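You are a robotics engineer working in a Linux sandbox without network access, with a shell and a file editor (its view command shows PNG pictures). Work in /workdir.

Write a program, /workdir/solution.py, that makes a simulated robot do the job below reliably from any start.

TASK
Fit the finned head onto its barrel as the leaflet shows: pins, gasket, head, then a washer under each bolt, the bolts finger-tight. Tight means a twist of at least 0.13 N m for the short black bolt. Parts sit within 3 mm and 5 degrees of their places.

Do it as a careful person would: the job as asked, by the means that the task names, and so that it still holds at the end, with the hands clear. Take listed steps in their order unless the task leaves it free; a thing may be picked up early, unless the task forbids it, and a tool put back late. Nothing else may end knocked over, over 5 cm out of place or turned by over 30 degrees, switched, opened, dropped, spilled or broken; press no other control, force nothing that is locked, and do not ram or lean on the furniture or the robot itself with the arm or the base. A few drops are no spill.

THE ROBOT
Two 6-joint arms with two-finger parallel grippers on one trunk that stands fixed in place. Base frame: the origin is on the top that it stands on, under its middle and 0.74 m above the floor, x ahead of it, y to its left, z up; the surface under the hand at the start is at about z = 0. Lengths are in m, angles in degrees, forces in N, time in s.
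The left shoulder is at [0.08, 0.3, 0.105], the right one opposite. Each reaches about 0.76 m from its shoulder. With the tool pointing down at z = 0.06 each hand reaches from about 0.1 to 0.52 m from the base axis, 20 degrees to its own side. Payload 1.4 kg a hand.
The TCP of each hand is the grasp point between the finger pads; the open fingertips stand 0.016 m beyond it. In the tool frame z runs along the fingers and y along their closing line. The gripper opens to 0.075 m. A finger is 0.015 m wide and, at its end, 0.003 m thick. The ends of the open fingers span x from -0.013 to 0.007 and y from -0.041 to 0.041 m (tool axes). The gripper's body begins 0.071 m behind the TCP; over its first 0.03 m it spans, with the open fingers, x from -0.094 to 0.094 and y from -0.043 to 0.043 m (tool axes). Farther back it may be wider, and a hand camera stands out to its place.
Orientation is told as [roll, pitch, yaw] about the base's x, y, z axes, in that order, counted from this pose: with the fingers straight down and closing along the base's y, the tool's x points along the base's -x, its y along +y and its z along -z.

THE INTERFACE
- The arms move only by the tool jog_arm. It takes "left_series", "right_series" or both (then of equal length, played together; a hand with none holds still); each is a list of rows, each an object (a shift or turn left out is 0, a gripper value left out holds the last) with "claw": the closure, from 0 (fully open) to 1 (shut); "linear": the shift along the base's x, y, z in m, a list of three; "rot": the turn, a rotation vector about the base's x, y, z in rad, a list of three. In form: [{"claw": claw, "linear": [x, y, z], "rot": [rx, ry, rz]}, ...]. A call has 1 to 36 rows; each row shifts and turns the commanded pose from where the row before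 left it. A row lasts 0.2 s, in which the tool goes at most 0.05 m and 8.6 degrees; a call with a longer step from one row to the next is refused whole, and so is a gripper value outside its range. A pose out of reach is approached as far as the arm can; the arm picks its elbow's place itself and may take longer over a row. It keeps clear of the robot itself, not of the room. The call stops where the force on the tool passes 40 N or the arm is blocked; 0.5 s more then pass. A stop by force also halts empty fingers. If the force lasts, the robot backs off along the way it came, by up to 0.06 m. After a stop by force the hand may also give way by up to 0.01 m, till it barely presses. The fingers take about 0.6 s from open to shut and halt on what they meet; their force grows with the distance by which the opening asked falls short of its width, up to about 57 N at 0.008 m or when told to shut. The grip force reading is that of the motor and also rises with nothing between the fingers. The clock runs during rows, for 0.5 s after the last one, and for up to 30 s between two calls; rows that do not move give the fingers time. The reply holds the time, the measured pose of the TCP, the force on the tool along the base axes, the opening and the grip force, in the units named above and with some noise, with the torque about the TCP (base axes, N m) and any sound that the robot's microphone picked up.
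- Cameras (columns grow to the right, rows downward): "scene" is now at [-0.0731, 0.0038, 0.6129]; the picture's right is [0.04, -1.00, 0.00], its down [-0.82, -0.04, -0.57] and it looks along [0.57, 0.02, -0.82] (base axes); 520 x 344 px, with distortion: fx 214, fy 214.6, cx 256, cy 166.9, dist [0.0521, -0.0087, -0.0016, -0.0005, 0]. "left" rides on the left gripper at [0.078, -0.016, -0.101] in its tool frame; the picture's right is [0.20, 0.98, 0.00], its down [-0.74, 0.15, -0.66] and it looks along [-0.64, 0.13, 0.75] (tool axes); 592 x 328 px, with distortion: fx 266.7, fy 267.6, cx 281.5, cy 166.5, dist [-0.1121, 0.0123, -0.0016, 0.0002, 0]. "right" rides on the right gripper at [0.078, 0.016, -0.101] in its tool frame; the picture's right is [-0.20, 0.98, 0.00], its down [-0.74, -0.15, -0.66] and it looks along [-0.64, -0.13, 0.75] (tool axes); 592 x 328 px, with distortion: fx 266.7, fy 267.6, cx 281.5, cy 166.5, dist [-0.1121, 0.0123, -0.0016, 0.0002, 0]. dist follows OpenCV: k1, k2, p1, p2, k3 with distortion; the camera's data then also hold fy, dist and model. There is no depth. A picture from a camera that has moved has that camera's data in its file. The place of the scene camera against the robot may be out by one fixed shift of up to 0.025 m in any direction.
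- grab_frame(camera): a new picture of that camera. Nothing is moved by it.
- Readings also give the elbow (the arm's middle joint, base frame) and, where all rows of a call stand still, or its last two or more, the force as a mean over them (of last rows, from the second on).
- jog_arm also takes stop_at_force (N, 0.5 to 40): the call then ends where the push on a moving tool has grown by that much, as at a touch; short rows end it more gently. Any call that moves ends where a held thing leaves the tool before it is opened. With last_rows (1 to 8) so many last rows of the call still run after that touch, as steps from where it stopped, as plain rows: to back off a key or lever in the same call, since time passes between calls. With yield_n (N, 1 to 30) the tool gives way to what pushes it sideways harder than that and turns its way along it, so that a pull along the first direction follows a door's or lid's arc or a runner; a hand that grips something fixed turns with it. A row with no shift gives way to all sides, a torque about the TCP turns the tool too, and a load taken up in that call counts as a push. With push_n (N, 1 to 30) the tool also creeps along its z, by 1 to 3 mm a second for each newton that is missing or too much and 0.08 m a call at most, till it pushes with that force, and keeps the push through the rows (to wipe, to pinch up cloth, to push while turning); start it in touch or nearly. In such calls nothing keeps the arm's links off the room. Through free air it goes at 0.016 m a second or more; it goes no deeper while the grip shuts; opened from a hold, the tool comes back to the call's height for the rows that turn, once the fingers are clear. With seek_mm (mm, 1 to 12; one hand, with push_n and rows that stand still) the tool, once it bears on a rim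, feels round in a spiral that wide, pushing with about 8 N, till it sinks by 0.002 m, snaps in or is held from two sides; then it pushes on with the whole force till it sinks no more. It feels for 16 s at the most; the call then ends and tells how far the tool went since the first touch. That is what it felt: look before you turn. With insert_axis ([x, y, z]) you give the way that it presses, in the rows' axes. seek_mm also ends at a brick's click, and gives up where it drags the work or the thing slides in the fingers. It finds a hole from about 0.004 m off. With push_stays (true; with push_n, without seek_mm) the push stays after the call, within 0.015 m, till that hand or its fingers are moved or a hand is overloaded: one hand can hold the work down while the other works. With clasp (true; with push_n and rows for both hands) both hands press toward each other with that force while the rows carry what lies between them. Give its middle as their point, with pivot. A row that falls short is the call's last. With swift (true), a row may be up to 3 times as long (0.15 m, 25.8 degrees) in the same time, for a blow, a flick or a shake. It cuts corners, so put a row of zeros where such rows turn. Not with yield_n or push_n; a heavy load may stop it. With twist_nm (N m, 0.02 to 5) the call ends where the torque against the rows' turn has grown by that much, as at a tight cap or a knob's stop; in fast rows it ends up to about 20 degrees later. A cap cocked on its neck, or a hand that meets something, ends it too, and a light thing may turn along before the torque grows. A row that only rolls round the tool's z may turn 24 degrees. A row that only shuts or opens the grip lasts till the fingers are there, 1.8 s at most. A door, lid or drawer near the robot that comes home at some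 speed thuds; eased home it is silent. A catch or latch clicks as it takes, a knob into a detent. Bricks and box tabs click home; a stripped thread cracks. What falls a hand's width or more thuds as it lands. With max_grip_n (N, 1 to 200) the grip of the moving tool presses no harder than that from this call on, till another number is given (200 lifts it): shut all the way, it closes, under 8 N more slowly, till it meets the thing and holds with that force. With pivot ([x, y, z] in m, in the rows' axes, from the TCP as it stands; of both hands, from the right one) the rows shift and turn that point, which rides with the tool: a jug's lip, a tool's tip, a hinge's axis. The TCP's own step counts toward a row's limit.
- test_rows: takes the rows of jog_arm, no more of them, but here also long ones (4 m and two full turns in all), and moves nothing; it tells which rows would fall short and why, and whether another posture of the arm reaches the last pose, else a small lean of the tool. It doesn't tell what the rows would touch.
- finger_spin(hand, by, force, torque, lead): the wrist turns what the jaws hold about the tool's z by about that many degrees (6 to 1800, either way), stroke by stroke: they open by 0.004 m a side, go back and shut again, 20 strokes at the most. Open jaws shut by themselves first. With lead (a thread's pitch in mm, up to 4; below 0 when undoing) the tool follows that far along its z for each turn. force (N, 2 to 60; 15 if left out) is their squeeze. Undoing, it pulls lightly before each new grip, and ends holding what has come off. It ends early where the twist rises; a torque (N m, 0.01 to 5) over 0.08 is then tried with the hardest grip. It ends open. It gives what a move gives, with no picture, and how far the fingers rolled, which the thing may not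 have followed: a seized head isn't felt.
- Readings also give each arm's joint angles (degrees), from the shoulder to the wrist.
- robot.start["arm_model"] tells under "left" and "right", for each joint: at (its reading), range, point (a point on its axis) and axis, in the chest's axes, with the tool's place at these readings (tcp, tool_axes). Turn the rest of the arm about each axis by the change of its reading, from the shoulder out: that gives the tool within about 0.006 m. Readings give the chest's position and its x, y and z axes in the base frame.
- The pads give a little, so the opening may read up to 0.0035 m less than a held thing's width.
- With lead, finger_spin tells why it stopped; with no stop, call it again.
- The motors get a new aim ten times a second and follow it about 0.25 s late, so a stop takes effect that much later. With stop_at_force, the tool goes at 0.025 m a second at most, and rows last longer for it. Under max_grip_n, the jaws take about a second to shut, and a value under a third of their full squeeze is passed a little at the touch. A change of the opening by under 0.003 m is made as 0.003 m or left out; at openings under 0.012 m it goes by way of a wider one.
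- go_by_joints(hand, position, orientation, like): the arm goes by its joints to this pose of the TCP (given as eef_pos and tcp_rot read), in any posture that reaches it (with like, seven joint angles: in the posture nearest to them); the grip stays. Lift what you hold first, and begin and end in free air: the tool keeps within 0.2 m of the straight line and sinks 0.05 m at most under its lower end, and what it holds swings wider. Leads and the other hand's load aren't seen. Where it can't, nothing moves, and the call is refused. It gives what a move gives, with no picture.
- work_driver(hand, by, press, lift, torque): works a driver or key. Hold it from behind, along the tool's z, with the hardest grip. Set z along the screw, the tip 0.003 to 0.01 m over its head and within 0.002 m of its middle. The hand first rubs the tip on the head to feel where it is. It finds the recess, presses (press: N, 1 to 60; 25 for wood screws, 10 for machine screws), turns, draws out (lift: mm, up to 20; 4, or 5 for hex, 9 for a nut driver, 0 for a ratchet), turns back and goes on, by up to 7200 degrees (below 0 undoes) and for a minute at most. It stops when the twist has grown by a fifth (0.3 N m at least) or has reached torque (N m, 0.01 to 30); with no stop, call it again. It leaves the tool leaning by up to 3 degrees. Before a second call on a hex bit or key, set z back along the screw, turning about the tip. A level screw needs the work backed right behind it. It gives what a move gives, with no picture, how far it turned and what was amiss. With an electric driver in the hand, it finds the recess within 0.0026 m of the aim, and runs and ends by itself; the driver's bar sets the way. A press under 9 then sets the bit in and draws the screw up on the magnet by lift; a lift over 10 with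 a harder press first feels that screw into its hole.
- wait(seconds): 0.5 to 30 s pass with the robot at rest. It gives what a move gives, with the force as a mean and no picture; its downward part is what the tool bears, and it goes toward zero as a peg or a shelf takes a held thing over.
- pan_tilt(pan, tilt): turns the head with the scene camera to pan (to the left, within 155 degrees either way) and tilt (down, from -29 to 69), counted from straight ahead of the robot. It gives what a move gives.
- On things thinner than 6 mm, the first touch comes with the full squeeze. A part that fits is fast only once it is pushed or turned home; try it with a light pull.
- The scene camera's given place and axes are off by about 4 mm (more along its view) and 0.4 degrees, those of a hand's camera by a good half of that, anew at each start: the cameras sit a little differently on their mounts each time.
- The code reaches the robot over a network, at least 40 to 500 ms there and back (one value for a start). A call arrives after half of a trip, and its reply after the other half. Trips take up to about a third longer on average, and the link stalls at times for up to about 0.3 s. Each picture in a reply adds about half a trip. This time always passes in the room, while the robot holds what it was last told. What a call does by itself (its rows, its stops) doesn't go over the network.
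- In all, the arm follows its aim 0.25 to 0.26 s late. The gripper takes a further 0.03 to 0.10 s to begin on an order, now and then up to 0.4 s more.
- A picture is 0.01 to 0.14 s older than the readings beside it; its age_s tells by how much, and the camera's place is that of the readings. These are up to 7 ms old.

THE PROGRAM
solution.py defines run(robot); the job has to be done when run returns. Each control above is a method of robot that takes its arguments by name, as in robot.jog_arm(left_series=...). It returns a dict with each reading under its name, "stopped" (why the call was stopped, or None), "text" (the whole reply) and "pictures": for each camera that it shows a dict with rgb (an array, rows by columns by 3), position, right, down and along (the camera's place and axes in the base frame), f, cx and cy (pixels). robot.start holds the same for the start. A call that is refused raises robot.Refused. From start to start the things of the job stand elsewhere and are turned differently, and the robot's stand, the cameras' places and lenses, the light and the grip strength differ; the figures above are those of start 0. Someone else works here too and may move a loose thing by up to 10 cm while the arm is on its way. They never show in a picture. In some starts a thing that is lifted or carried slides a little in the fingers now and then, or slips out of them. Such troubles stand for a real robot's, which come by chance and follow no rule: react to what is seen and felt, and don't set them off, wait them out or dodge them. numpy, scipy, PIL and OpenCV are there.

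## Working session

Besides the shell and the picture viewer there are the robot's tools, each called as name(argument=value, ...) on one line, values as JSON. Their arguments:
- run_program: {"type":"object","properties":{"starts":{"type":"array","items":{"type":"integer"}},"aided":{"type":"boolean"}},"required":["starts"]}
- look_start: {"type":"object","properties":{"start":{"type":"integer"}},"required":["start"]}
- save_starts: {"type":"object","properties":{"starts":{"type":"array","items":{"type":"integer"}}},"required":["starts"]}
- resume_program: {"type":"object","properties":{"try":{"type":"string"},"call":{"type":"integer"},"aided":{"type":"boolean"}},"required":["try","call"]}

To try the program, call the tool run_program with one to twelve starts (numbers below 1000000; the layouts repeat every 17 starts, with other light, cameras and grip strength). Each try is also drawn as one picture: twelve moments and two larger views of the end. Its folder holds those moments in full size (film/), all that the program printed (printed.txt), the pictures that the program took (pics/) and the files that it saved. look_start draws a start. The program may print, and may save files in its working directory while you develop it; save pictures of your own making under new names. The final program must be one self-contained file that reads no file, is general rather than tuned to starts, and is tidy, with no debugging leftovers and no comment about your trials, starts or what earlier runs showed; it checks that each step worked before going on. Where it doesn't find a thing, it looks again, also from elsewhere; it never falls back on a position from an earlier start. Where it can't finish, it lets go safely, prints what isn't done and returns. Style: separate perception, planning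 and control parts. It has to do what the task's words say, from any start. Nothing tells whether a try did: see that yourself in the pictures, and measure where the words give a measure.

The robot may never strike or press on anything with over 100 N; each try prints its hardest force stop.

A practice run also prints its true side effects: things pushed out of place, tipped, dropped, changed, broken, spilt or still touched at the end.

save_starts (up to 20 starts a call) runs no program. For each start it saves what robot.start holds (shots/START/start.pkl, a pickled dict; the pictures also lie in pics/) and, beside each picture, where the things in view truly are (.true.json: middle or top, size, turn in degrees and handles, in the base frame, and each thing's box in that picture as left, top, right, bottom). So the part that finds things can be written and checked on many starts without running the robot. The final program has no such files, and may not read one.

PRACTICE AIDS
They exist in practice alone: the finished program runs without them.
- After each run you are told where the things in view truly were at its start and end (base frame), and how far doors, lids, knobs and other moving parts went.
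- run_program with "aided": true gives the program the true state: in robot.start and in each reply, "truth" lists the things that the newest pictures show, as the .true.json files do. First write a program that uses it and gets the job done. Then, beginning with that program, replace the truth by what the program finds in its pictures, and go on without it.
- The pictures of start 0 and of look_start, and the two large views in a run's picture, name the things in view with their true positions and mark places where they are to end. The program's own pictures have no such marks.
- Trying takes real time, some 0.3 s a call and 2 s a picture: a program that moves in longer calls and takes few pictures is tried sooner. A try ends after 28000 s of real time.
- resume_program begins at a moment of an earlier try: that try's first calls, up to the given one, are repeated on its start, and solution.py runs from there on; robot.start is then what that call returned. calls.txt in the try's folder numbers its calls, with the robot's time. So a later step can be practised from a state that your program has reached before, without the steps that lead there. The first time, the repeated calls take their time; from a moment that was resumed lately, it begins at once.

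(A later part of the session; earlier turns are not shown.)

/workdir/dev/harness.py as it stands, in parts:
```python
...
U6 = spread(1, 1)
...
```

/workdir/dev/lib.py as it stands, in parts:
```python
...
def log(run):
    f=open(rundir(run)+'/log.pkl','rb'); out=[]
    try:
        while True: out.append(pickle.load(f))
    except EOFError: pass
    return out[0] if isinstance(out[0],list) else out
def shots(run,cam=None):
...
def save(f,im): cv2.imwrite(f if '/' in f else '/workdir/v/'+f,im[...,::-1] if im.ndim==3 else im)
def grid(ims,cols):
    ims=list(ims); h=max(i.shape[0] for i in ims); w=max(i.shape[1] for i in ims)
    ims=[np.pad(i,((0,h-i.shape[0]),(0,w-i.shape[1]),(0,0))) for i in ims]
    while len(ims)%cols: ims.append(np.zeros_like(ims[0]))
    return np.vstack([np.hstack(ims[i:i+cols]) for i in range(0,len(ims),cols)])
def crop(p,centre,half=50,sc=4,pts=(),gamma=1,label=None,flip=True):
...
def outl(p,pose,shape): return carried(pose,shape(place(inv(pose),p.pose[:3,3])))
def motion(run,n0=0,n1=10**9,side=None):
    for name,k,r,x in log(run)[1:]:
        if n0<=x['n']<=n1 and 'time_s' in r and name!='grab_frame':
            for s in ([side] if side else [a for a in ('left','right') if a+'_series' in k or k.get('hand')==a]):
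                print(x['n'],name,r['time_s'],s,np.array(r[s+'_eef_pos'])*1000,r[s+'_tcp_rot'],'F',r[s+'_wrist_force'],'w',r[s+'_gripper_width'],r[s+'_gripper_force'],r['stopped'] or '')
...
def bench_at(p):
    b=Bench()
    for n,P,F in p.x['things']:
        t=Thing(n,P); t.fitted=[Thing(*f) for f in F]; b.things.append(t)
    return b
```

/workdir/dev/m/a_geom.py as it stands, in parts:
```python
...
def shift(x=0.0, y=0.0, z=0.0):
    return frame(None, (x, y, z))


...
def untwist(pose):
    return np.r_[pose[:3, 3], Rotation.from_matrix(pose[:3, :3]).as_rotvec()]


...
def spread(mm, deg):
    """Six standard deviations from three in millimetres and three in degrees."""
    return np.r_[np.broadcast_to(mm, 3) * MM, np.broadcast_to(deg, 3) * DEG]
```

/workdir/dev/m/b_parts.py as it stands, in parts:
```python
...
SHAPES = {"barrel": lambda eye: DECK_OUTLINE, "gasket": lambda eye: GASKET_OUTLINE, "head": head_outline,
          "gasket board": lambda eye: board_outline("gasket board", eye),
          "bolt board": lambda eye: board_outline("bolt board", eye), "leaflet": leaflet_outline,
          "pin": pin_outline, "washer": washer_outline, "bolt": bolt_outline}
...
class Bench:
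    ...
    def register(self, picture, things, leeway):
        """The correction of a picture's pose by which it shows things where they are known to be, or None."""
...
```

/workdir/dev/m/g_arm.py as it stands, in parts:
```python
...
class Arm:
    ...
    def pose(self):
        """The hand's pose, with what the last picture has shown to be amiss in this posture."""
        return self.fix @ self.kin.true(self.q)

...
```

```bash
cd /workdir/dev; cat m/e_small.py m/e_find.py
```

```text
# ---------------------------------------------------------------- perception: finding the small parts

def ring(z, radius, count):
    return arc(0, 0, z, radius, count)[:, :3]


def column(low, high, count, y=0.0):
    return np.linspace((0, y, low), (0, y, high), count)


# Points inside a part, and points just beside it, in its own frame. A part that lies has its x down.
CORES = {"pin": column(0.001, 0.023, 5), "washer": ring(0.003, 0.0083, 8),
         "bolt": np.vstack([column(0.004, 0.054, 8), column(0.048, 0.054, 2, 0.0055), column(0.048, 0.054, 2, -0.0055)])}
HALOS = {"pin": np.vstack([column(0.002, 0.022, 2, y) for y in (-0.013, 0.013)]),
         "washer": np.vstack([ring(0.003, 0.016, 6), ring(0.004, 0.001, 2)]),
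         "bolt": np.vstack([column(0.004, 0.036, 4, y) for y in (-0.0085, 0.0085)] + [column(-0.006, 0.064, 2)])}
# A rod's silhouette: places along it and beside it, and for its ends how far their rims bulge.
PROFILES = {"pin": np.array([(s, r, 0) for s in (4, 10, 15, 21) for r in (-5, 5)] + [(0, 0, -5), (24, 0, 5)] * 2) * MM,
            "bolt": np.array([(s, r, 0) for s in (4, 13, 24, 36) for r in (-4.7, 4.7)] + [(0, 0, -4), (58, 0, 8)] * 2
                             + [(s, r, 0) for s in (49, 55) for r in (-8.5, 8.5)] + [(45, -8, -6), (45, 8, -6)]) * MM}
# Along a part that lies: places, the radius at each, and where its weight acts.
KEELS = {"pin": (np.linspace(0.003, 0.021, 4), np.full(4, 0.005), 0.012),
         "bolt": (np.r_[np.linspace(0.002, 0.041, 8), 0.0457, 0.055], np.r_[np.full(8, 0.0047), 0.0103, 0.0083], 0.036)}
RACK_HOLES = {"pin": ("gasket board", [(0.07, -0.025), (0.07, 0.02)]),
              "bolt": ("bolt board", [(x, 0.075) for x in (-0.075, -0.025, 0.025, 0.075)])}


def cue(picture, name):
    """How much each pixel looks like a part: brass by its colour, black by its darkness, steel by its glint."""
    rgb = picture.smooth + 8
    r, g, b = np.moveaxis(rgb, -1, 0)
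    if name == "washer":
        return np.clip((np.log(r / b) - 0.33) / 0.25, 0, 1) * np.clip((g / r - 0.52) / 0.1, 0, 1)
    if name == "bolt":
        light = np.log(rgb.max(2))
        return np.clip((np.percentile(light[~picture.hidden], 65) - light - 0.3) / 0.4, 0, 1) * (g < 1.2 * r)
    light = np.log(rgb.min(2))
    around = np.sort([np.roll(light, step, (0, 1)) for step in np.rint(ring(0, 11, 16)[:, :2]).astype(int)], 0)[-4]
    return cv2.GaussianBlur(cv2.dilate(np.clip((light - around - 0.05) / 0.12, 0, 1), np.ones((5, 5))), (0, 0), 1.5)


def heights(blocks, points):
    """The height of the top of whatever is at these places."""
    tops = np.zeros(points.shape[:-1])
    for block in blocks:
        inside = (np.abs(place(block.inverse, points * (1, 1, 0) + block.pose[2, 3] * Z))[..., :2] < block.half[:2]).all(-1)
        tops = np.maximum(tops, inside * (block.pose[2, 3] + block.half[2]))
    return tops


def standing(blocks, spots):
    poses = np.tile(np.eye(4), (len(spots), 1, 1))
    poses[:, :2, 3], poses[:, 2, 3] = spots[:, :2], heights(blocks, spots)
    return poses


def lying(name, blocks, spots, yaws):
    """Poses in which a rod rests with its weight over these spots and its axis along these yaws."""
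    places, radii, middle = KEELS[name]
    ways = np.c_[np.cos(yaws * DEG), np.sin(yaws * DEG), 0 * yaws]
    floor = heights(blocks, spots[:, None] + ways[:, None] * (places - middle)[:, None]) + radii
    pitches = np.arange(-24, 24.1, 1.5) * DEG
    rests = (floor[:, None] - np.sin(pitches)[:, None] * (places - middle)).max(2)
    pitch = pitches[rests.argmin(1)][:, None]
    axes, across = ways * np.cos(pitch) + Z * np.sin(pitch), np.cross(Z, ways)
    poses = np.tile(np.eye(4), (len(spots), 1, 1))
    poses[:, :3] = np.stack([np.cross(across, axes), across, axes,
                             np.c_[spots[:, :2], rests.min(1)] - axes * middle], -1)
    return poses


def lies(pose):
    return abs(pose[2, 2]) < 0.7


def overlap(part, other):
    core = place(part.pose, CORES[part.name])
    return min(block.distance(core).min() for block in other.blocks()) < 0.001


def leeway_of(pose, level=6.0, height=1.0):
    return spread((height, level, level), (8, 2 * height, 0.01)) if lies(pose) else spread((level, level, height), (1, 1, 0.01))


class PartFinder:
    """Finds small parts of one kind in several pictures at once."""
    MASKED_ABOVE = {"pin": 0.03, "washer": 0.021, "bolt": 0.0085}
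    RACK_BONUS = {"pin": 0.0, "bolt": 0.3}

    def __init__(self, name, pictures, bench, on_stack=False):
        self.name, self.pictures, self.bench = name, pictures, bench
        self.ground = [block for thing in bench.all(*LANDMARKS) for block in thing.blocks()]
        self.solids = [block for block in bench.blocks(bench.all(name)) if block.corners()[:, 2].max() > 0.0085]
        masked = [c for c in (block.corners() for block in self.solids)
                  if c[:, 2].max() > self.MASKED_ABOVE[name] and not on_stack]
        self.cues = [np.where(p.hidden | p.cover(masked, 1), np.nan, cue(p, name)).astype(np.float32) for p in pictures]

    @staticmethod
    def look_up(picture, image, points, *layer):
        """A map's values at points; not a number where the picture doesn't tell."""
        u, v = np.moveaxis(np.rint(picture.pixels(points)).astype(int), -1, 0)
        inside = (u >= 0) & (u < picture.width) & (v >= 0) & (v < picture.height)
        near = norm(points - picture.pose[:3, 3], axis=-1) < 0.45
        return np.where(inside & near, image[(*layer, v * inside, u * inside)], np.nan)

    def read(self, points):
        return np.array([self.look_up(picture, cues, points) for picture, cues in zip(self.pictures, self.cues)])

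    def edge_votes(self, poses):
        """How well the pictures' edges run along the silhouettes of rods at these poses."""
        origins, axes, votes = poses[:, None, :3, 3], poses[:, None, :3, 2], []
        places, sides, bulges = PROFILES[self.name].T[..., None]
        for picture, cues in zip(self.pictures, self.cues):
            view = unit(picture.pose[:3, 3] - origins)
            across = unit(np.cross(axes, view))
            along = np.cross(view, across)
            points = origins + axes * places + across * sides + along * bulges * np.abs((axes * view).sum(2, keepdims=True))
            du, dv = np.moveaxis(picture.pixels(origins + along * MM) - picture.pixels(origins), -1, 0)
            bins = (np.rint(np.arctan2(dv, du) * 8 / np.pi).astype(int) + 4 * (bulges[:, 0] == 0)) % 8
            votes.append(self.look_up(picture, edge_directions(picture) + 0 * cues, points, bins))
        return self.agreed(np.array(votes)).mean(1)

    @staticmethod
    def agreed(values):
        return np.nansum(values, 0) / (np.isfinite(values).sum(0) + 0.4)

    def merit(self, poses):
        """How much more the insides of parts at these poses look like a part than their surroundings."""
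        core, halo = (np.einsum("nij,mj->nmi", poses[:, :3, :3], p) + poses[:, None, :3, 3]
                      for p in (CORES[self.name], HALOS[self.name]))
        inside = self.read(core)
        if self.name == "pin":
            top = core[..., 2] > core[..., 2].max(1, keepdims=True) - 0.004
            inside = np.fmax.reduce(np.where(top, inside, np.nan), axis=2, keepdims=True)
        return self.agreed(inside).mean(1) - 0.7 * self.agreed(self.read(halo)).mean(1)

    def guesses(self, middle, radius):
        steps = np.arange(-radius, radius, 0.003 if radius > 0.03 else 0.002)
        spots = box_corners(middle[0] + steps, middle[1] + steps, [0])
        spots = spots[within_reach(spots) | (radius < 0.03)]
        spots[:, 2] = heights(self.ground, spots)
        ups = {"pin": (0.009, PIN_LENGTH), "washer": (0.003,), "bolt": (0.007, 0.014)}[self.name]
        cues = np.max([self.agreed(self.read(spots + Z * up)) for up in ups], 0)
        spots = spots[np.argsort(-cues)[:np.clip((cues > 0.1).sum(), 400, 2500)]]
        if self.name == "washer":
            rims = (spots[:, None] + ring(0, 0.0083, 6)).reshape(-1, 3)
            return standing(self.ground, np.unique(np.rint(rims * (500, 500, 0)), axis=0) / 500)
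        yaws = np.arange(0, 360, 10.0) if self.name == "bolt" else np.arange(0, 180, 20.0)
        poses = lying(self.name, self.ground, np.repeat(spots, len(yaws), 0), np.tile(yaws, len(spots)))
        return np.concatenate([poses, standing(self.ground, spots)]) if self.name == "pin" else poses

    def in_rack(self):
        board, holes = RACK_HOLES.get(self.name, (None, []))
        return [shift(*place(self.bench[board].pose, (x, y, BOARD_Z))) for x, y in holes]

    def shape(self, pose):
        blocks = [block for block in self.solids if block.distance(pose[:3, 3]) < 0.2]

        def outline(eye):
            edges = SHAPES[self.name](eye)
            shown = in_sight(place(pose, eye), place(pose, edges[:, :3]), blocks)
            return edges[shown] if shown.any() else edges[:1]
        return outline

    def fit(self, pose, bonus=0.0):
        """A part fitted from a guess; its trust tells how well its edges and its looks agree with the pictures."""
        point = Thing(self.name, pose).middle
        pictures = [p for p in self.pictures if norm(point - p.pose[:3, 3]) < 0.4 and p.shows(p.pixels(point))]
        fit = track(pictures or self.pictures, pose, self.shape(pose), leeway_of(pose, 4), (4, 3, 2, 2))
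        part = Thing(self.name, fit.pose)
        part.trust = fit.support + 0.4 * self.merit(fit.pose[None])[0] + bonus
        return part

    def find(self, middle, radius, tries=40):
        """The parts round a place, the surest first."""
        poses = self.guesses(middle, radius)
        merits = self.merit(poses)
        parts = [self.fit(pose, self.RACK_BONUS[self.name]) for pose in self.in_rack()
                 if norm((pose[:3, 3] - middle)[:2]) < 1.4 * radius]
        if self.name in PROFILES:
            likely = np.argsort(-merits)[:20000]
            poses, merits = poses[likely], 0.4 * merits[likely] + self.edge_votes(poses[likely])
        middles = poses[:, :3, 3] + poses[:, :3, 2] * BODIES[self.name][-1][3] / 2
        for _ in range(tries):
            best = merits.argmax()
            parts.append(self.fit(poses[best]))
            apart = norm((middles - middles[best])[:, :2], axis=1)
            alike = poses[:, :3, 2] @ poses[best, :3, 2] > 0.92
            merits -= (apart < 0.005) * alike + 0.04 * (apart < 0.02)
        found = []
        for part in sorted(parts, key=lambda part: -part.trust):
            if not any(overlap(part, other) for other in found):
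                found.append(part)
        return found


# ---------------------------------------------------------------- perception: finding the large things

LEVELS = {"barrel": DECK_Z, "gasket": GASKET_Z, "head": BOARD_Z, "gasket board": 0.0, "bolt board": 0.0, "leaflet": 0.0}
PAINTS = {"barrel": ("blue", 0.012), "gasket": ("copper", GASKET_Z), "head": ("red", 0.063)}


def painted(rgb, colour):
    r, g, b = np.moveaxis(rgb + 8.0, -1, 0)
    if colour == "blue":
        return (b > 1.4 * r) & (b > 1.15 * g)
    if colour == "copper":
        return (r > 1.35 * g) & (r > 1.7 * b) & (g > 1.05 * b)
    if colour == "red":
        return (r > 1.5 * g) & (g < 1.25 * b)
    return (r > 1.5 * b) & (g > 1.35 * b) & (r < 1.65 * g) & (r > 0.98 * g)


def within_reach(points):
    return (points[..., 0] > 0.1) & (points[..., 0] < 0.62) & (np.abs(points[..., 1]) < 0.62)


def patches(picture, colour, z, least):
    """Where patches of a colour would be if they lay at a height, the largest first."""
    mask = (painted(picture.smooth, colour) & ~picture.hidden).astype(np.uint8)
    contours, _ = cv2.findContours(cv2.dilate(mask, np.ones((3, 3))), cv2.RETR_EXTERNAL, cv2.CHAIN_APPROX_SIMPLE)
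    found = []
    for contour in contours:
        rim = picture.on_level(cv2.convexHull(contour)[:, 0], z)
        middle, size, _ = cv2.minAreaRect(rim[:, :2].astype(np.float32))
        if min(size) > least and within_reach(np.array(middle)):
            found.append((min(size), np.r_[middle, z]))
    return [point for _, point in sorted(found, key=lambda f: -f[0])]


def find_large(picture, name):
    """Looks for a large thing all over the table in a picture from afar; gives its rough pose or None."""
    if name in PAINTS:
        spots = patches(picture, *PAINTS[name], 0.012 if name == "head" else 0.05)[:3]
        yaws, reach = np.arange(0, 180, 6), 14
    else:
        xs, ys = np.arange(0.24, 0.5, 0.08), np.arange(-0.44, 0.45, 0.08)
        spots = box_corners(xs + 0.25, ys[3:-3], [0]) if name == "leaflet" else box_corners(xs, ys, [0])
        yaws, reach = np.arange(-114, -65, 4), 20
    poses = [upright(x, y, LEVELS[name], yaw) for x, y, _ in spots for yaw in yaws]
    fit = poses and locate_level(picture, poses, SHAPES[name], reach, spread(20, (0.4, 0.4, 6)), 8)
    return fit.pose if fit and fit.score * fit.shown > 0.55 else None


# What marks a thing's front: the mix of log colours that is high on the mark, by how much,
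# spots on the mark, plain spots beside it, and the way that they face.
FRONTS = {"barrel": ((-0.33, -0.33, -0.33), 0.6, box_corners((-0.044, -0.042, 0.042, 0.044), (-0.007, -0.009), [0]),
                     box_corners((-0.033, 0.033), (-0.016, -0.008, 0), [0]), Z),
          "gasket": ((1, 0, -1), 0.6, box_corners((-0.008, 0, 0.008), (-0.06, -0.066), [0]),
                     box_corners((-0.046, -0.04, 0.04, 0.046), (-0.062, -0.068), [0]), Z),
          "head": ((0.5, 0.5, -1), 0.36, box_corners(np.linspace(-0.015, 0.015, 7), [-0.052], (0.005, 0.009)),
                   box_corners((-0.034, -0.027, 0.027, 0.034), [-0.052], (0.005, 0.009)), -Y)}


def front_view(lens, camera, pose, name, blocks):
    """How well a camera would see the mark of a thing's front at a pose, from 0 to 1."""
    _, _, mark, plain, facing = FRONTS[name]
    shares = [view_of(lens, camera, place(pose, spots), blocks).mean() for spots in (mark, plain)]
    square = unit(camera[:3, 3] - place(pose, mark.mean(0))) @ pose[:3, :3] @ facing
    return np.clip((square - 0.2) / 0.25, 0, 1) * np.clip(2 * shares[0] - 0.8, 0, 1) * (shares[1] > 0.4)


def front_evidence(picture, thing, blocks):
    """Above zero where a picture shows the thing's front to be where it is taken to be, else below."""
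    mix, contrast, *spots, _ = FRONTS[thing.name]
    evidence = 0.0
    for sign, pose in ((1, thing.pose), (-1, thing.pose @ turn(2, 180))):
        view = front_view(picture, picture.pose, pose, thing.name, blocks)
        if view > 0:
            shown = [p[view_of(picture, picture.pose, p, blocks)] for p in (place(pose, s) for s in spots)]
            mark, plain = (np.median(np.log(picture.sample(picture.pixels(p))[0].clip(0) + 8) @ mix) for p in shown)
            evidence += sign * view * np.clip((mark - plain) / contrast * 2.5 - 1.25, -1, 1)
    return evidence
```

```bash
cd /workdir/dev; f(){ awk -v a=$2 -v b=$3 '/^\[[0-9]/{n=substr($1,2)+0} n>=a&&n<=b' ../runs/041_start$1/out.txt | sed 's/ c[0-9]*\]/]/; s/  */ /g' | cut -c1-190; echo; }; f 43 155 175; f 44 194 212; f 46 155 173
```

```text
[156 305s] own fit 0.74 0.72 [ 0.02 -0.01 0.07 0.05 -0.08 -0.06]
[156 305s] measure gasket score 0.64 shown 0.80 [-0.27 1.64 -1.93 0.19 -0.09 0.06] {vs true [-1.7 -0.5 -1.3] tilt 1}
[156 305s] miss [-1.15 0.71 0.8 -0.51 -0.27 -0.28] {vs true [-1.7 -0.5 -1.3] tilt 1}
[164 314s] own fit 0.76 0.72 [-0.05 0.04 -0.01 -0. -0.01 -0.01]
[164 314s] measure gasket score 0.32 shown 0.78 [ 1.06 1.87 -0.69 0.31 0.46 -0.03] {vs true [-0.3 0.2 1.2] tilt 1}
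[164 314s] miss [-1.5 -1.01 -1.72 -0.63 -0.25 -0.04] {vs true [-0.3 0.2 1.2] tilt 1}
[167 316s] own fit 0.76 0.72 [-0.12 -0.06 -0.13 -0.07 0.06 -0.04]
[167 316s] measure gasket score 0.47 shown 0.80 [ 0.69 2.05 -1.43 0.33 0.23 -0.06] {vs true [0.4 0.6 0.4] tilt 1}
[167 316s] miss [-0.16 0.48 -1.04 -0.21 -0.67 0.09] {vs true [0.4 0.6 0.4] tilt 1}
[168 319s] lowered to 6.2 F [-1.7 0.6 1.1] [ 0.3 -0.26] 0.0256
[173 325s] inspect gasket score 0.63 shown 1.00 [-2.72 -1.21 -1.17 1.36 -0.37 0.13] {vs true [-2.5 -1.1 -1. ] tilt 0}
trying again, because the gasket isn't on its seat
 at [('persist', 2494), ('fit_part', 2418)]
trying again, because no grip reaches the gasket
 at [('persist', 2494), ('fit_part', 2413), ('fetch', 2210), ('plan', 2103)]
trying again, because no grip reaches the gasket
 at [('persist', 2494), ('fit_part', 2413), ('fetch', 2210), ('plan', 2103)]
trying again, because no grip reaches the gasket
 at [('persist', 2494), ('fit_part', 2413), ('fetch', 2210), ('plan', 2103)]
trying again, because no grip reaches the gasket
 at [('persist', 2494), ('fit_part', 2413), ('fetch', 2210), ('plan', 2103)]
Traceback (most recent call last):
 File "solution.py", line 2494, in persist
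 return step(*arguments)
 File "solution.py", line 2413, in fit_part
 plan = self.fetch(name, self.aim_for(name, hole))
 File "solution.py", line 2210, in fetch
 part, plan = self.plan(name, seat)
 ~~~~~~~~~^^^^^^^^^^^^
 File "solution.py", line 2103, in plan
 raise Trouble(f"no grip reaches the {name}")
<run_path>.Trouble: no grip reaches the gasket

During handling of the above exception, another exception occurred:

Traceback (most recent call last):
 File "solution.py", line 2588, in dev_run
 try: body(job)
 ~~~~^^^^^
 File "solution.py", line 2626, in body
 j.look_at_hands(); j.persist(j.survey); checkpoint(j, 's0'); dev_steps(j)
 ~~~~~~~~~^^^
 File "solution.py", line 2619, in dev_steps
 else: j.persist(j.fit_part, n, k, tries=8)
 ~~~~~~~~~^^^^^^^^^^^^^^^^^^^^^^^^^^^
 File "solution.py", line 2497, in persist
 dev_retry(True) # DEV
 ~~~~~~~~~^^^^^^
 File "solution.py", line 2611, in dev_retry
 assert DEV['retries'] <= DEV.get('allow', 4), 'too many retries'
 ^^^^^^^^^^^^^^^^^^^^^^^^^^^^^^^^^^^^^
AssertionError: too many retries
[173 325s] end; real 612 s

[200 468s] own fit 0.83 0.82 [ 0.02 0.03 -0.06 -0.01 -0.02 0.03]
[200 468s] measure gasket score 0.74 shown 0.85 [ 0.67 -1.63 -2.15 -0.24 0.51 -0.09] {vs true [-1.6 -0.5 -1.8] tilt 0}
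[200 468s] miss [ 0.62 0.49 1.33 -0.7 -0.27 0.15] {vs true [-1.6 -0.5 -1.8] tilt 0}
[204 472s] own fit 0.82 0.81 [-0.01 -0.02 -0.02 0.03 -0.05 0.01]
[204 472s] measure gasket score 0.76 shown 0.86 [ 0.85 -1.67 -1.81 -0.34 0.45 0.03] {vs true [-2. -1.4 -2. ] tilt 1}
[204 472s] miss [ 0. 0.35 0.48 -0.76 -0.02 -0.27] {vs true [-2. -1.4 -2. ] tilt 1}
[205 475s] lowered to 2.8 F [-1.7 1.8 0.7] [-1.04 -0.82] 0.029
[210 480s] inspect gasket score 0.82 shown 0.98 [-1.93 -0.9 -1.94 0.16 0.5 0.19] {vs true [-1.9 -0.9 -1.8] tilt 0}
trying again, because the gasket isn't on its seat
 at [('persist', 2494), ('fit_part', 2418)]
trying again, because no grip reaches the gasket
 at [('persist', 2494), ('fit_part', 2413), ('fetch', 2210), ('plan', 2103)]
trying again, because no grip reaches the gasket
 at [('persist', 2494), ('fit_part', 2413), ('fetch', 2210), ('plan', 2103)]
Traceback (most recent call last):
 File "solution.py", line 2494, in persist
 return step(*arguments)
 File "solution.py", line 2413, in fit_part
 plan = self.fetch(name, self.aim_for(name, hole))
 File "solution.py", line 2210, in fetch
 part, plan = self.plan(name, seat)
 ~~~~~~~~~^^^^^^^^^^^^
 File "solution.py", line 2103, in plan
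 raise Trouble(f"no grip reaches the {name}")
<run_path>.Trouble: no grip reaches the gasket

During handling of the above exception, another exception occurred:

Traceback (most recent call last):
 File "solution.py", line 2588, in dev_run
 try: body(job)
 ~~~~^^^^^
 File "solution.py", line 2626, in body
 j.look_at_hands(); j.persist(j.survey); checkpoint(j, 's0'); dev_steps(j)
 ~~~~~~~~~^^^
 File "solution.py", line 2619, in dev_steps
 else: j.persist(j.fit_part, n, k, tries=8)
 ~~~~~~~~~^^^^^^^^^^^^^^^^^^^^^^^^^^^
 File "solution.py", line 2497, in persist
 dev_retry(True) # DEV
 ~~~~~~~~~^^^^^^
 File "solution.py", line 2611, in dev_retry
 assert DEV['retries'] <= DEV.get('allow', 4), 'too many retries'
 ^^^^^^^^^^^^^^^^^^^^^^^^^^^^^^^^^^^^^
AssertionError: too many retries
[210 480s] end; real 893 s

[158 340s] own fit 0.77 0.86 [ 0. -0.14 0.11 0.11 0.01 0.18]
[158 340s] measure gasket score 0.80 shown 0.85 [ 1.6 -1. -1.28 -0.19 0.23 -0.25] {vs true [-1.6 -1.8 -0.5] tilt 0}
[158 340s] miss [-0.34 0.42 0.98 0.11 0.31 -0.3 ] {vs true [-1.6 -1.8 -0.5] tilt 0}
[159 343s] lowered to 9.1 F [-1.2 2.6 1.6] [-0.21 -1.25] 0.0289
[162 345s] own fit 0.65 0.86 [-0.03 0.05 0.15 -0.23 -0.45 0.04]
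[162 345s] measure gasket score 0.85 shown 0.85 [ 1.12 -1.06 -1.74 -0.43 0.44 -0.01] {vs true [-1.6 -0.8 -1.1] tilt 1}
[166 349s] own fit 0.73 0.86 [ 0.06 -0.03 0.1 -0.11 0.07 0.22]
[166 349s] measure gasket score 0.80 shown 0.86 [ 1.7 -1. -2.02 -0.25 0.42 -0.25] {vs true [-1.8 -1.8 -1.1] tilt 0}
[166 349s] miss [-0.12 0.44 -0.39 0.13 -0.18 -0.05] {vs true [-1.8 -1.8 -1.1] tilt 0}
[167 352s] lowered to 4.2 F [-2.8 1.2 1.1] [-0.32 -1.27] 0.0289
[172 358s] inspect gasket score 0.87 shown 0.98 [-1.82 -1.51 -1.74 0.17 0.6 0.16] {vs true [-1.8 -0.9 -1.6] tilt 0}
trying again, because the gasket isn't on its seat
 at [('persist', 2494), ('fit_part', 2418)]
trying again, because no grip reaches the gasket
 at [('persist', 2494), ('fit_part', 2413), ('fetch', 2210), ('plan', 2103)]
trying again, because no grip reaches the gasket
 at [('persist', 2494), ('fit_part', 2413), ('fetch', 2210), ('plan', 2103)]
trying again, because no grip reaches the gasket
 at [('persist', 2494), ('fit_part', 2413), ('fetch', 2210), ('plan', 2103)]
Traceback (most recent call last):
 File "solution.py", line 2494, in persist
 return step(*arguments)
 File "solution.py", line 2413, in fit_part
 plan = self.fetch(name, self.aim_for(name, hole))
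 File "solution.py", line 2210, in fetch
 part, plan = self.plan(name, seat)
 ~~~~~~~~~^^^^^^^^^^^^
 File "solution.py", line 2103, in plan
 raise Trouble(f"no grip reaches the {name}")
<run_path>.Trouble: no grip reaches the gasket

During handling of the above exception, another exception occurred:

Traceback (most recent call last):
 File "solution.py", line 2588, in dev_run
 try: body(job)
 ~~~~^^^^^
 File "solution.py", line 2626, in body
 j.look_at_hands(); j.persist(j.survey); checkpoint(j, 's0'); dev_steps(j)
 ~~~~~~~~~^^^
 File "solution.py", line 2619, in dev_steps
 else: j.persist(j.fit_part, n, k, tries=8)
 ~~~~~~~~~^^^^^^^^^^^^^^^^^^^^^^^^^^^
 File "solution.py", line 2497, in persist
 dev_retry(True) # DEV
 ~~~~~~~~~^^^^^^
 File "solution.py", line 2611, in dev_retry
 assert DEV['retries'] <= DEV.get('allow', 4), 'too many retries'
 ^^^^^^^^^^^^^^^^^^^^^^^^^^^^^^^^^^^^^
AssertionError: too many retries
[172 358s] end; real 642 s
```

```bash
cd /workdir/dev; rm -f ../v/a.png; cat > t1.py <<'E'
from lib import *
ims=[]
for run,lo,hi in (('041_start43',135,173),('041_start44',180,210),('041_start46',135,172)):
    S=[p for p in shots(run,'right') if lo<=p.n<=hi]
    print(run,[p.n for p in S])
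    p0,p1=S[0],S[-1]; b=bench_at(p0); B=b['barrel']
    c=b.register(p0,[B],spread(2,.4)); print('corr',untwist(inv(B.pose)@c@B.pose)/U6,'cam',p0.pose[:3,3]-B.pose[:3,3], 'dq',p1.q-p0.q, p0.q)
    for p in (p0,p1): p.pose=c@p.pose
    G=B.pose@shift(0,0,.002)
    ims+=[crop(p0,B.pose[:3,3],(85,60),4,[outl(p0,B.pose,SHAPES['barrel'])]),crop(p1,B.pose[:3,3],(85,60),4,[outl(p1,G,SHAPES['gasket'])])]
save('a.png',grid(ims,2))
E
python3 t1.py
```

```text
041_start43 [135, 138, 141, 145, 149, 156, 164, 167, 173]
corr [-0.38 -1.1   0.46 -0.05  0.05  0.01] cam [ 0.03 -0.32  0.11] dq [0. 0. 0. 0. 0. 0.] [ 19.63  -0.68  95.08  75.25  44.5  -78.13]
041_start44 [184, 187, 192, 200, 204, 210]
corr [-0.26 -0.16 -0.6   0.03  0.07  0.13] cam [-0.04 -0.24  0.19] dq [0. 0. 0. 0. 0. 0.] [ 31.97   9.34  72.61  76.55  53.92 -29.54]
041_start46 [135, 147, 150, 158, 162, 166, 172]
corr [-0.69 -0.83  0.28  0.24  0.1   0.  ] cam [-0.18 -0.17  0.12] dq [-18.34  25.46 -41.94  37.35 -23.25 -28.32] [ 41.29 -11.95 110.43  45.68  77.67   3.28]
```

View /workdir/v/a.png

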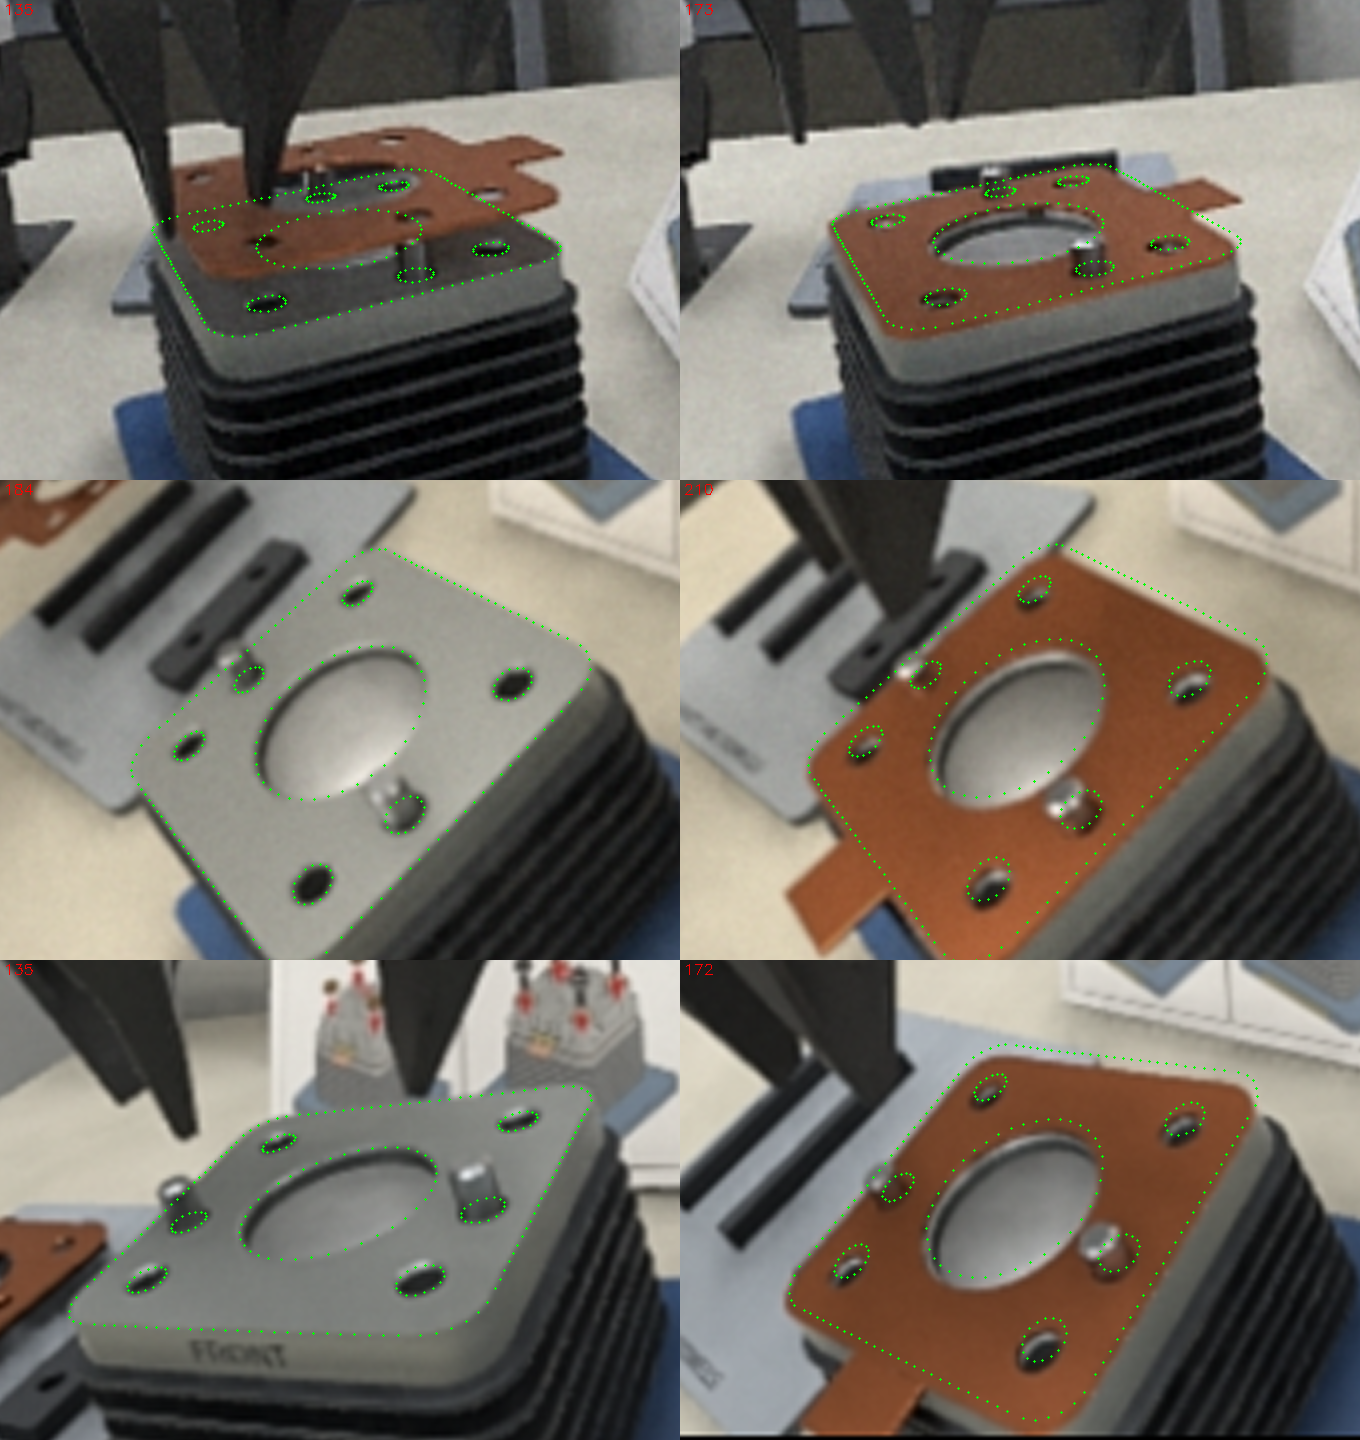

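```bash
cd /workdir/dev; cat > t1.py <<'E'
from lib import *
for run,lo,hi in (('041_start43',120,173),('041_start44',180,210),('041_start46',144,172)):
    last=None; ref=None
    for name,k,r,x in log(run)[1:]:
        if not lo<=x['n']<=hi: continue
        if 'right_eef_pos' in r:
            v=np.r_[np.array(r['right_eef_pos'])*1e3,r['right_tcp_rot'],r['right_joint angles']]
            if last is None or np.abs(v-last).max()>0.25: print(x['n'],name,r['time_s'],[a for a in k if 'series' in a] or k.get('hand'),v); last=v
        if name=='grab_frame' and k['camera']=='right':
            d=r['pictures']['right']; g=cv2.cvtColor(np.ascontiguousarray(d['rgb']),cv2.COLOR_RGB2GRAY)
            if ref is None: ref=g
            pts=cv2.goodFeaturesToTrack(ref,200,0.01,8); new,st,_=cv2.calcOpticalFlowPyrLK(ref,g,pts,None)
            print('   pic',x['n'],'age',d.get('age_s'),np.array(d['position'])*1e3,'flow',np.median((new-pts)[st[:,0]>0,0],0)); ref=g
E
python3 t1.py
```

```text
120 jog_arm 268.8 ['left_series'] [ 310.3 -117.8  191.1   -2.7  -46.4  103.2   19.5   -0.7    0.    95.    75.3   44.5  -78.2]
   pic 123 age 0.028 [ 318.2 -245.1  203.1] flow [0. 0.]
   pic 129 age 0.02 [ 318.4 -245.1  203.3] flow [ 0.18 -0.25]
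131 jog_arm 280.5 ['left_series'] [ 310.5 -117.6  191.4   -2.8  -46.4  103.2   19.5   -0.7    0.    94.9   75.3   44.5  -78.2]
   pic 135 age 0.037 [ 318.7 -245.2  203.5] flow [ 0.14 -0.16]
   pic 138 age 0.044 [ 318.7 -245.2  203.5] flow [ 0.04 -0.03]
   pic 141 age 0.041 [ 318.8 -245.1  203.5] flow [ 0.05 -0.09]
   pic 145 age 0.044 [ 318.8 -245.1  203.6] flow [ 0.06 -0.05]
146 jog_arm 293.9 ['left_series'] [ 310.8 -117.6  191.7   -2.9  -46.4  103.3   19.4   -0.6    0.    94.9   75.3   44.4  -78.2]
   pic 149 age 0.038 [ 318.9 -245.1  203.7] flow [ 0.1  -0.11]
154 jog_arm 304.7 ['left_series'] [ 310.9 -117.3  192.1   -2.9  -46.4  103.3   19.4   -0.6    0.    94.8   75.3   44.4  -78.2]
   pic 156 age 0.032 [ 319.  -245.1  203.8] flow [ 0.12 -0.14]
   pic 164 age 0.034 [ 319.1 -245.   203.8] flow [ 0.13 -0.13]
   pic 167 age 0.034 [ 319.1 -245.   203.8] flow [ 0.02 -0.04]
   pic 173 age 0.018 [ 319.1 -245.   203.9] flow [ 0.09 -0.1 ]
180 jog_arm 437.4 ['left_series'] [295.3 125.8 166.   -4.3 -38.9  64.8  62.2  22.    0.   74.8  44.1  92.6  -2.1]
183 jog_arm 446.6 ['right_series'] [308.5 -51.3 239.5  21.5 -36.1  61.4  31.8   9.3   0.   72.6  76.6  53.9 -29.6]
   pic 184 age 0.11 [ 269.1 -168.6  273.8] flow [0. 0.]
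185 jog_arm 452.2 ['left_series'] [308.8 -51.3 239.9  21.5 -36.2  61.4  31.8   9.3   0.   72.5  76.6  53.9 -29.6]
   pic 187 age 0.091 [ 269.2 -168.7  274.1] flow [ 0.04 -0.81]
188 jog_arm 455.2 ['left_series'] [309.  -51.2 240.3  21.4 -36.2  61.4  31.7   9.3   0.   72.5  76.6  53.9 -29.6]
   pic 192 age 0.105 [ 269.2 -168.5  274.4] flow [ 0.   -0.84]
193 jog_arm 460.4 ['left_series'] [309.1 -51.3 240.6  21.4 -36.3  61.4  31.7   9.3   0.   72.4  76.6  53.9 -29.6]
197 jog_arm 466.5 ['left_series'] [309.2 -51.4 240.9  21.4 -36.3  61.4  31.7   9.3   0.   72.3  76.6  53.9 -29.6]
   pic 200 age 0.113 [ 269.4 -168.5  274.8] flow [-0.07 -0.57]
202 jog_arm 471.7 ['left_series'] [309.3 -51.4 241.2  21.4 -36.4  61.4  31.7   9.3   0.   72.3  76.6  53.8 -29.6]
   pic 204 age 0.098 [ 269.3 -168.6  274.8] flow [ 0.08 -0.29]
   pic 210 age 0.114 [ 269.4 -168.7  275. ] flow [ 0.02 -0.44]
144 jog_arm 318.7 ['left_series'] [273.7 -59.4 169.7  14.6 -35.2  37.7  41.6 -12.    0.  110.4  45.6  77.7   3.3]
146 jog_arm 325.0 ['right_series'] [336.4 -95.4 232.4  27.  -28.2  45.8  22.8  13.5   0.   68.5  83.1  54.4 -25.1]
   pic 147 age 0.015 [ 279.1 -199.2  280.4] flow [0. 0.]
148 jog_arm 330.3 ['left_series'] [336.6 -95.3 232.9  27.  -28.2  45.8  22.8  13.5   0.   68.4  83.1  54.4 -25.1]
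   pic 150 age 0.038 [ 279.1 -199.2  280.7] flow [-0.24 -0.37]
154 jog_arm 337.2 ['left_series'] [336.6 -95.2 233.2  27.  -28.3  45.8  22.8  13.5   0.   68.3  83.1  54.4 -25.1]
   pic 158 age 0.029 [ 279.3 -198.9  281.4] flow [-0.25 -1.04]
159 jog_arm 342.8 ['left_series'] [336.8 -95.1 233.5  26.9 -28.4  45.8  22.8  13.5   0.   68.3  83.1  54.3 -25.1]
   pic 162 age 0.032 [ 279.3 -198.9  281.5] flow [-0.1  -0.31]
164 jog_arm 349.1 ['left_series'] [336.9 -95.  233.8  26.9 -28.4  45.8  22.8  13.5   0.   68.2  83.1  54.3 -25.1]
   pic 166 age 0.012 [ 279.4 -198.9  281.7] flow [-0.11 -0.3 ]
170 jog_arm 357.5 ['left_series'] [337.1 -95.  234.2  26.9 -28.5  45.8  22.8  13.5   0.   68.1  83.1  54.3 -25.1]
   pic 172 age 0.043 [ 279.6 -198.9  281.9] flow [-0.13 -0.48]
```

```bash
cd /workdir/dev; cat m/c_kin.py | sed -n 1,125p
```

```text
# ---------------------------------------------------------------- kinematics

FINGERS_DOWN = turn(1, 180)
LOWER = np.array([-148, -88, 2, -88, 2, -118.0])
UPPER = np.array([173, 118, 175, 88, 178, 118.0])
UPPER_ARM, FOREARM, WRIST = (0, 0, 0.264), (-0.06, 0, 0.245), (0, 0, -0.0743)
HAND = (-0.044, 0, -0.1658)

# How the true arm differs from its readings: link, axis of the twist, mean, deviation.
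# Link 6 is the mount of the hand's camera.
FLAWS = [(0, 0, 8, 14), (0, 1, 0, 5), (0, 2, -1.5, 3), (0, 3, 0, 0.2), (0, 4, -1.05, 0.4),
         (0, 5, 0, 1.0), (1, 4, 0.2, 0.5), (1, 5, -0.1, 0.4), (2, 2, 0, 0.5), (2, 3, 0.1, 0.2),
         (2, 4, 0.9, 1.2), (3, 4, 0, 1.8), (4, 3, 0, 1.5), (4, 4, 1.2, 2.0), (5, 4, 0, 0.15),
         (5, 5, 0, 2.3), (6, 0, 0, 1.8), (6, 1, 0, 1.5), (6, 2, 0, 3), (6, 3, 0, 0.15),
         (6, 4, 0, 0.15), (6, 5, 0, 0.15)]
FLAW_LINK, FLAW_AXIS = np.array(FLAWS)[:, :2].astype(int).T
FLAW_MEAN, FLAW_SPREAD = np.array(FLAWS)[:, 2:].T * np.where(FLAW_AXIS < 3, MM, DEG)
BACKLASH = np.array([0.13, 0, 0, 0.03, 0.03, 0.05])


def tool_pose(point, heading, tilt):
    """Hand at a point, its fingers tilted from straight down towards a heading."""
    return upright(*point, heading) @ turn(1, -tilt) @ FINGERS_DOWN


class Kinematics:
    """One arm: where its joint readings say that the hand is, and where it truly is."""

    def __init__(self, side):
        self.sign = s = 1 if side == "left" else -1
        self.base = np.array([0.06, 0.3 * s, 0.0])
        axes = [[0.203 * s, -0.7384, -0.6431], [0.9792, 0.153 * s, 0.1333 * s], [0, -0.6568, 0.7541]]
        self.nominal_mount = frame(Rotation.from_matrix(axes).as_matrix(), (0.0781, -0.0162 * s, -0.1002))
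        self.set_flaws(FLAW_MEAN)

    def set_flaws(self, flaws):
        self.flaws = flaws.copy()
        twists = np.zeros((7, 6))
        twists[FLAW_LINK, FLAW_AXIS] = flaws
        self.bends = [twist(v) for v in twists]
        self.mount = self.nominal_mount @ self.bends[6]

    def links(self, q, bends=(np.eye(4),) * 6):
        """Frames at the six joints, and last the hand's."""
        s = self.sign
        steps = (turn(2, -s * q[0]) @ shift(0.02, 0, 0.105), turn(1, q[1]) @ shift(*UPPER_ARM),
                 turn(1, q[2]) @ shift(*FOREARM), turn(1, q[3] - 180) @ shift(*WRIST),
                 turn(0, s * (q[4] - 90)), turn(2, s * q[5]) @ shift(*HAND) @ FINGERS_DOWN)
        pose, frames = shift(*self.base), []
        for bend, step in zip(bends, steps):
            frames.append(pose @ bend)
            pose = frames[-1] @ step
        return frames + [pose]

    def nominal(self, q):
        return self.links(q)[-1]

    def axes(self, frames):
        s = self.sign
        return np.array([f[:3, k] * w for f, k, w in zip(frames, (2, 1, 1, 1, 0, 2), (-s, 1, 1, 1, s, s))])

    def slopes(self, q, at=(0, 0, 0)):
        """Shift of a point on the hand, and the hand's turn, for one degree at each joint."""
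        frames = self.links(q)
        axes, origins = self.axes(frames), np.array([f[:3, 3] for f in frames[:6]])
        return np.c_[np.cross(axes, place(frames[-1], at) - origins), axes].T * DEG

    def levers(self, frames, point):
        """Lever of a weight at this point about each joint."""
        axes, reach = self.axes(frames), point - np.array([f[:3, 3] for f in frames[:6]])
        return reach[:, 0] * axes[:, 1] - reach[:, 1] * axes[:, 0]

    def torques(self, q):
        """What the arm's own weight asks of each joint, in N m."""
        frames = self.links(q)
        joints = [f[:3, 3] for f in frames]
        weights = (((joints[1] + joints[2]) / 2, 11.8, 1), ((joints[2] + joints[3]) / 2, 9.8, 2),
                   (joints[4], 4.4, 3), (place(frames[-1], (-0.03, 0, -0.11)), 9.3, 5))
        return sum(weight * self.levers(frames, point) * (np.arange(6) <= last) for point, weight, last in weights)

    def sag(self, q):
        """How far the hand's weight turns each joint beyond its reading."""
        frames = self.links(q)
        lever = self.levers(frames, place(frames[-1], (-0.04, 0, -0.12)))
        return (np.array([0, 0.65, 0, 0.6, 0, 0]) * lever + np.array([0, 0, 0, 0.18, 0.2, 0]) * np.tanh(lever / 0.01)
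                - np.array([0, 0, 0, 0, 0.13, 0]) * np.sin(2 * q * DEG))

    def true_links(self, q):
        return self.links(q + self.sag(q), self.bends)

    def true(self, q):
        return self.true_links(q)[-1]

    def solve_nominal(self, pose):
        s = self.sign
        rot = (pose @ FINGERS_DOWN)[:3, :3]
        wrist = pose[:3, 3] - rot @ HAND - self.base - 0.105 * Z
        azimuth = np.arctan2(wrist[1], wrist[0]) / DEG
        local = turn(2, -azimuth)[:3, :3] @ rot
        roll = -np.arcsin(np.clip(local[1, 2], -1, 1)) / DEG
        pitch = np.arctan2(local[0, 2], local[2, 2])
        spin = np.arctan2(local[1, 0], local[1, 1]) / DEG
        r = np.hypot(wrist[0], wrist[1]) - 0.02 - WRIST[2] * np.sin(pitch)
        z = wrist[2] - WRIST[2] * np.cos(pitch)
        a, b = norm(UPPER_ARM), norm(FOREARM)
        cosine = (r * r + z * z - a * a - b * b) / (2 * a * b)
        if abs(cosine) > 0.97:
            return None
        bend = np.arccos(cosine)
        q2 = (np.arctan2(r, z) - np.arctan2(b * np.sin(bend), a + b * cosine)) / DEG
        q3 = (bend + np.arctan2(-FOREARM[0], FOREARM[2])) / DEG
        return np.array([-s * azimuth, q2, q3, pitch / DEG + 180 - q2 - q3, 90 + s * roll, s * spin])

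    def solve(self, pose, margin=2.5, rounds=3):
        """Joint readings at which the hand truly has this pose, or None."""
        q = self.solve_nominal(pose)
        for _ in range(rounds):
            if q is None or (q < LOWER - 15).any() or (q > UPPER + 15).any():
                return None
            q = self.solve_nominal(self.nominal(q) @ inv(self.true(q)) @ pose)
        if q is None or (q < LOWER + margin).any() or (q > UPPER - margin).any():
            return None
        return q
```

```bash
cd /workdir/dev; f(){ awk -v a=$2 -v b=$3 '/^\[[0-9]/{n=substr($1,2)+0} n>=a&&n<=b' ../runs/041_start$1/out.txt | sed 's/ c[0-9]*\]/]/; s/  */ /g' | cut -c1-230; echo; }; f 44 100 125; f 46 92 110; cat > t1.py <<'E'
from lib import *
motion('041_start44',105,116); motion('041_start46',97,106)
E
python3 t1.py
```

```text
[108 269s] PLAN pin left cost 2.6 at [178.97 201.63 5. ] tilt -38 -> 52
[110 272s] look pin trust 0.64 [0.56 0.77 0.01] {vs true [ 1.4 9.4 -7. ] tilt 0}
[112 275s] look pin trust 0.77 [ 0.16 -7.18 6.53] {vs true [ 1.6 2.2 -0.5] tilt 0}
trying again, because the arm was stopped in a small move
 at [('persist', 2494), ('fit_part', 2413), ('fetch', 2211), ('approach', 2153), ('settle', 1713), ('nudge', 1699)]
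[118 291s] PLAN pin right cost 0.2 at [179.69 195.23 11.54] tilt 26 -> 25
[123 308s] look pin trust 0.75 [-0.92 -0.76 0.12] {vs true [ 0.7 1.5 -0.3] tilt 0}
[125 311s] look pin trust 0.87 [ 0.03 -0.41 -0.05] {vs true [ 0.7 1.1 -0.4] tilt 0}

[98 228s] PLAN pin left cost 2.3 at [298.24 419.47 5. ] tilt -38 -> 52
[100 233s] look pin trust 0.68 [-0.89 -0.05 -0.08] {vs true [-3.5 7.2 -7.1] tilt 0}
[102 236s] look pin trust 0.89 [ 0.87 -5.6 7.16] {vs true [-2.6 1.6 0.1] tilt 0}
 [stop] 103 jog_arm stopped in row 5 (left hand): the force on the tool passed its limit at 49 N (the readings are from after the stop); the commanded pose is now the measured one
trying again, because the arm was stopped in a small move
 at [('persist', 2494), ('fit_part', 2413), ('fetch', 2211), ('approach', 2153), ('settle', 1713), ('nudge', 1699)]
[107 245s] PLAN pin left cost 0.2 at [298.23 413.81 12.08] tilt 15 -> 15
[109 251s] look pin trust 0.65 [ 4.61 -0.04 -6.87] {vs true [ 2. 1.5 -6.8] tilt 0}
[109 251s] PLAN pin left cost 4.8 at [302.84 413.77 5.21] tilt 46 -> -45

105 jog_arm 262.8 left [183.2 193.2  17. ] [-3.5, 13.8, -104.3] F [-0.7, 0.3, 6.9] w 0.0088 36.2 
106 jog_arm 263.9 left [183.3 192.9  17.2] [-3.4, 13.8, -104.4] F [-0.9, 1.6, 1.2] w 0.0088 36.5 
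107 jog_arm 265.6 left [181.8 193.5  17.8] [-3.8, 13.8, -104.4] F [-0.3, 0.8, 0.1] w 0.0187 0.1 
108 jog_arm 268.8 left [182.7 192.4  76.4] [-3.1, 13.1, -104.2] F [-0.5, -0.1, 0.1] w 0.0187 0.1 
109 jog_arm 271.9 left [181.2 182.7  74.6] [-3.6, 36.9, -105.0] F [-0.7, 0.0, -0.2] w 0.0449 0.0 
111 jog_arm 274.7 left [182.8 181.3  38.1] [-3.5, 37.1, -102.6] F [0.0, -0.1, -0.5] w 0.0198 0.1 
113 jog_arm 279.5 left [219.6 138.6 104.6] [54.9, -19.3, -136.8] F [0.0, 0.1, 0.3] w 0.0198 0.1 
114 jog_arm 282.4 left [173.  160.5 143.6] [35.7, -70.4, -116.0] F [0.6, -0.4, -2.4] w 0.0198 0.1 
115 go_by_joints 283.4 left [172.7 160.4 143.9] [36.4, -70.3, -116.8] F [0.3, 0.0, 0.2] w 0.0198 0.0 
116 jog_arm 285.9 left [174.4 162.  172.8] [37.4, -69.6, -117.9] F [0.5, 0.1, -0.5] w 0.0198 0.1 
97 jog_arm 224.5 left [289.7 420.9  19.5] [0.2, -21.6, 102.2] F [-1.6, -0.2, 1.7] w 0.0187 0.0 
98 jog_arm 227.6 left [290.7 420.7  77.1] [0.1, -21.7, 102.2] F [-1.2, -0.2, -0.6] w 0.019 0.0 
99 jog_arm 232.8 left [284.9 436.4  68.6] [3.4, 34.7, 103.4] F [0.7, -0.6, 0.0] w 0.045 0.1 
101 jog_arm 235.6 left [283.9 434.6  32.4] [3.2, 35.7, 102.8] F [-0.4, 0.6, -0.2] w 0.02 0.1 
103 jog_arm 237.5 left [303.8 466.9  52.8] [2.8, 57.9, 114.2] F [-1.1, -3.2, 7.2] w 0.02 1.2 stopped in row 5 (left hand): the force on the tool passed its limit at 49 N (the readings are from after the stop); the commanded pose is now the measured one
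104 go_by_joints 238.4 left [303.9 467.2  53.2] [3.1, 57.8, 114.6] F [-0.6, -2.0, 2.9] w 0.02 0.2 
105 jog_arm 240.6 left [308.1 473.5  82.1] [-8.3, 52.4, 105.3] F [1.0, 0.9, -1.5] w 0.02 0.0 
106 jog_arm 242.8 left [309.  474.1 111.9] [-15.4, 47.5, 99.7] F [0.5, 1.3, 0.3] w 0.02 0.0 
```

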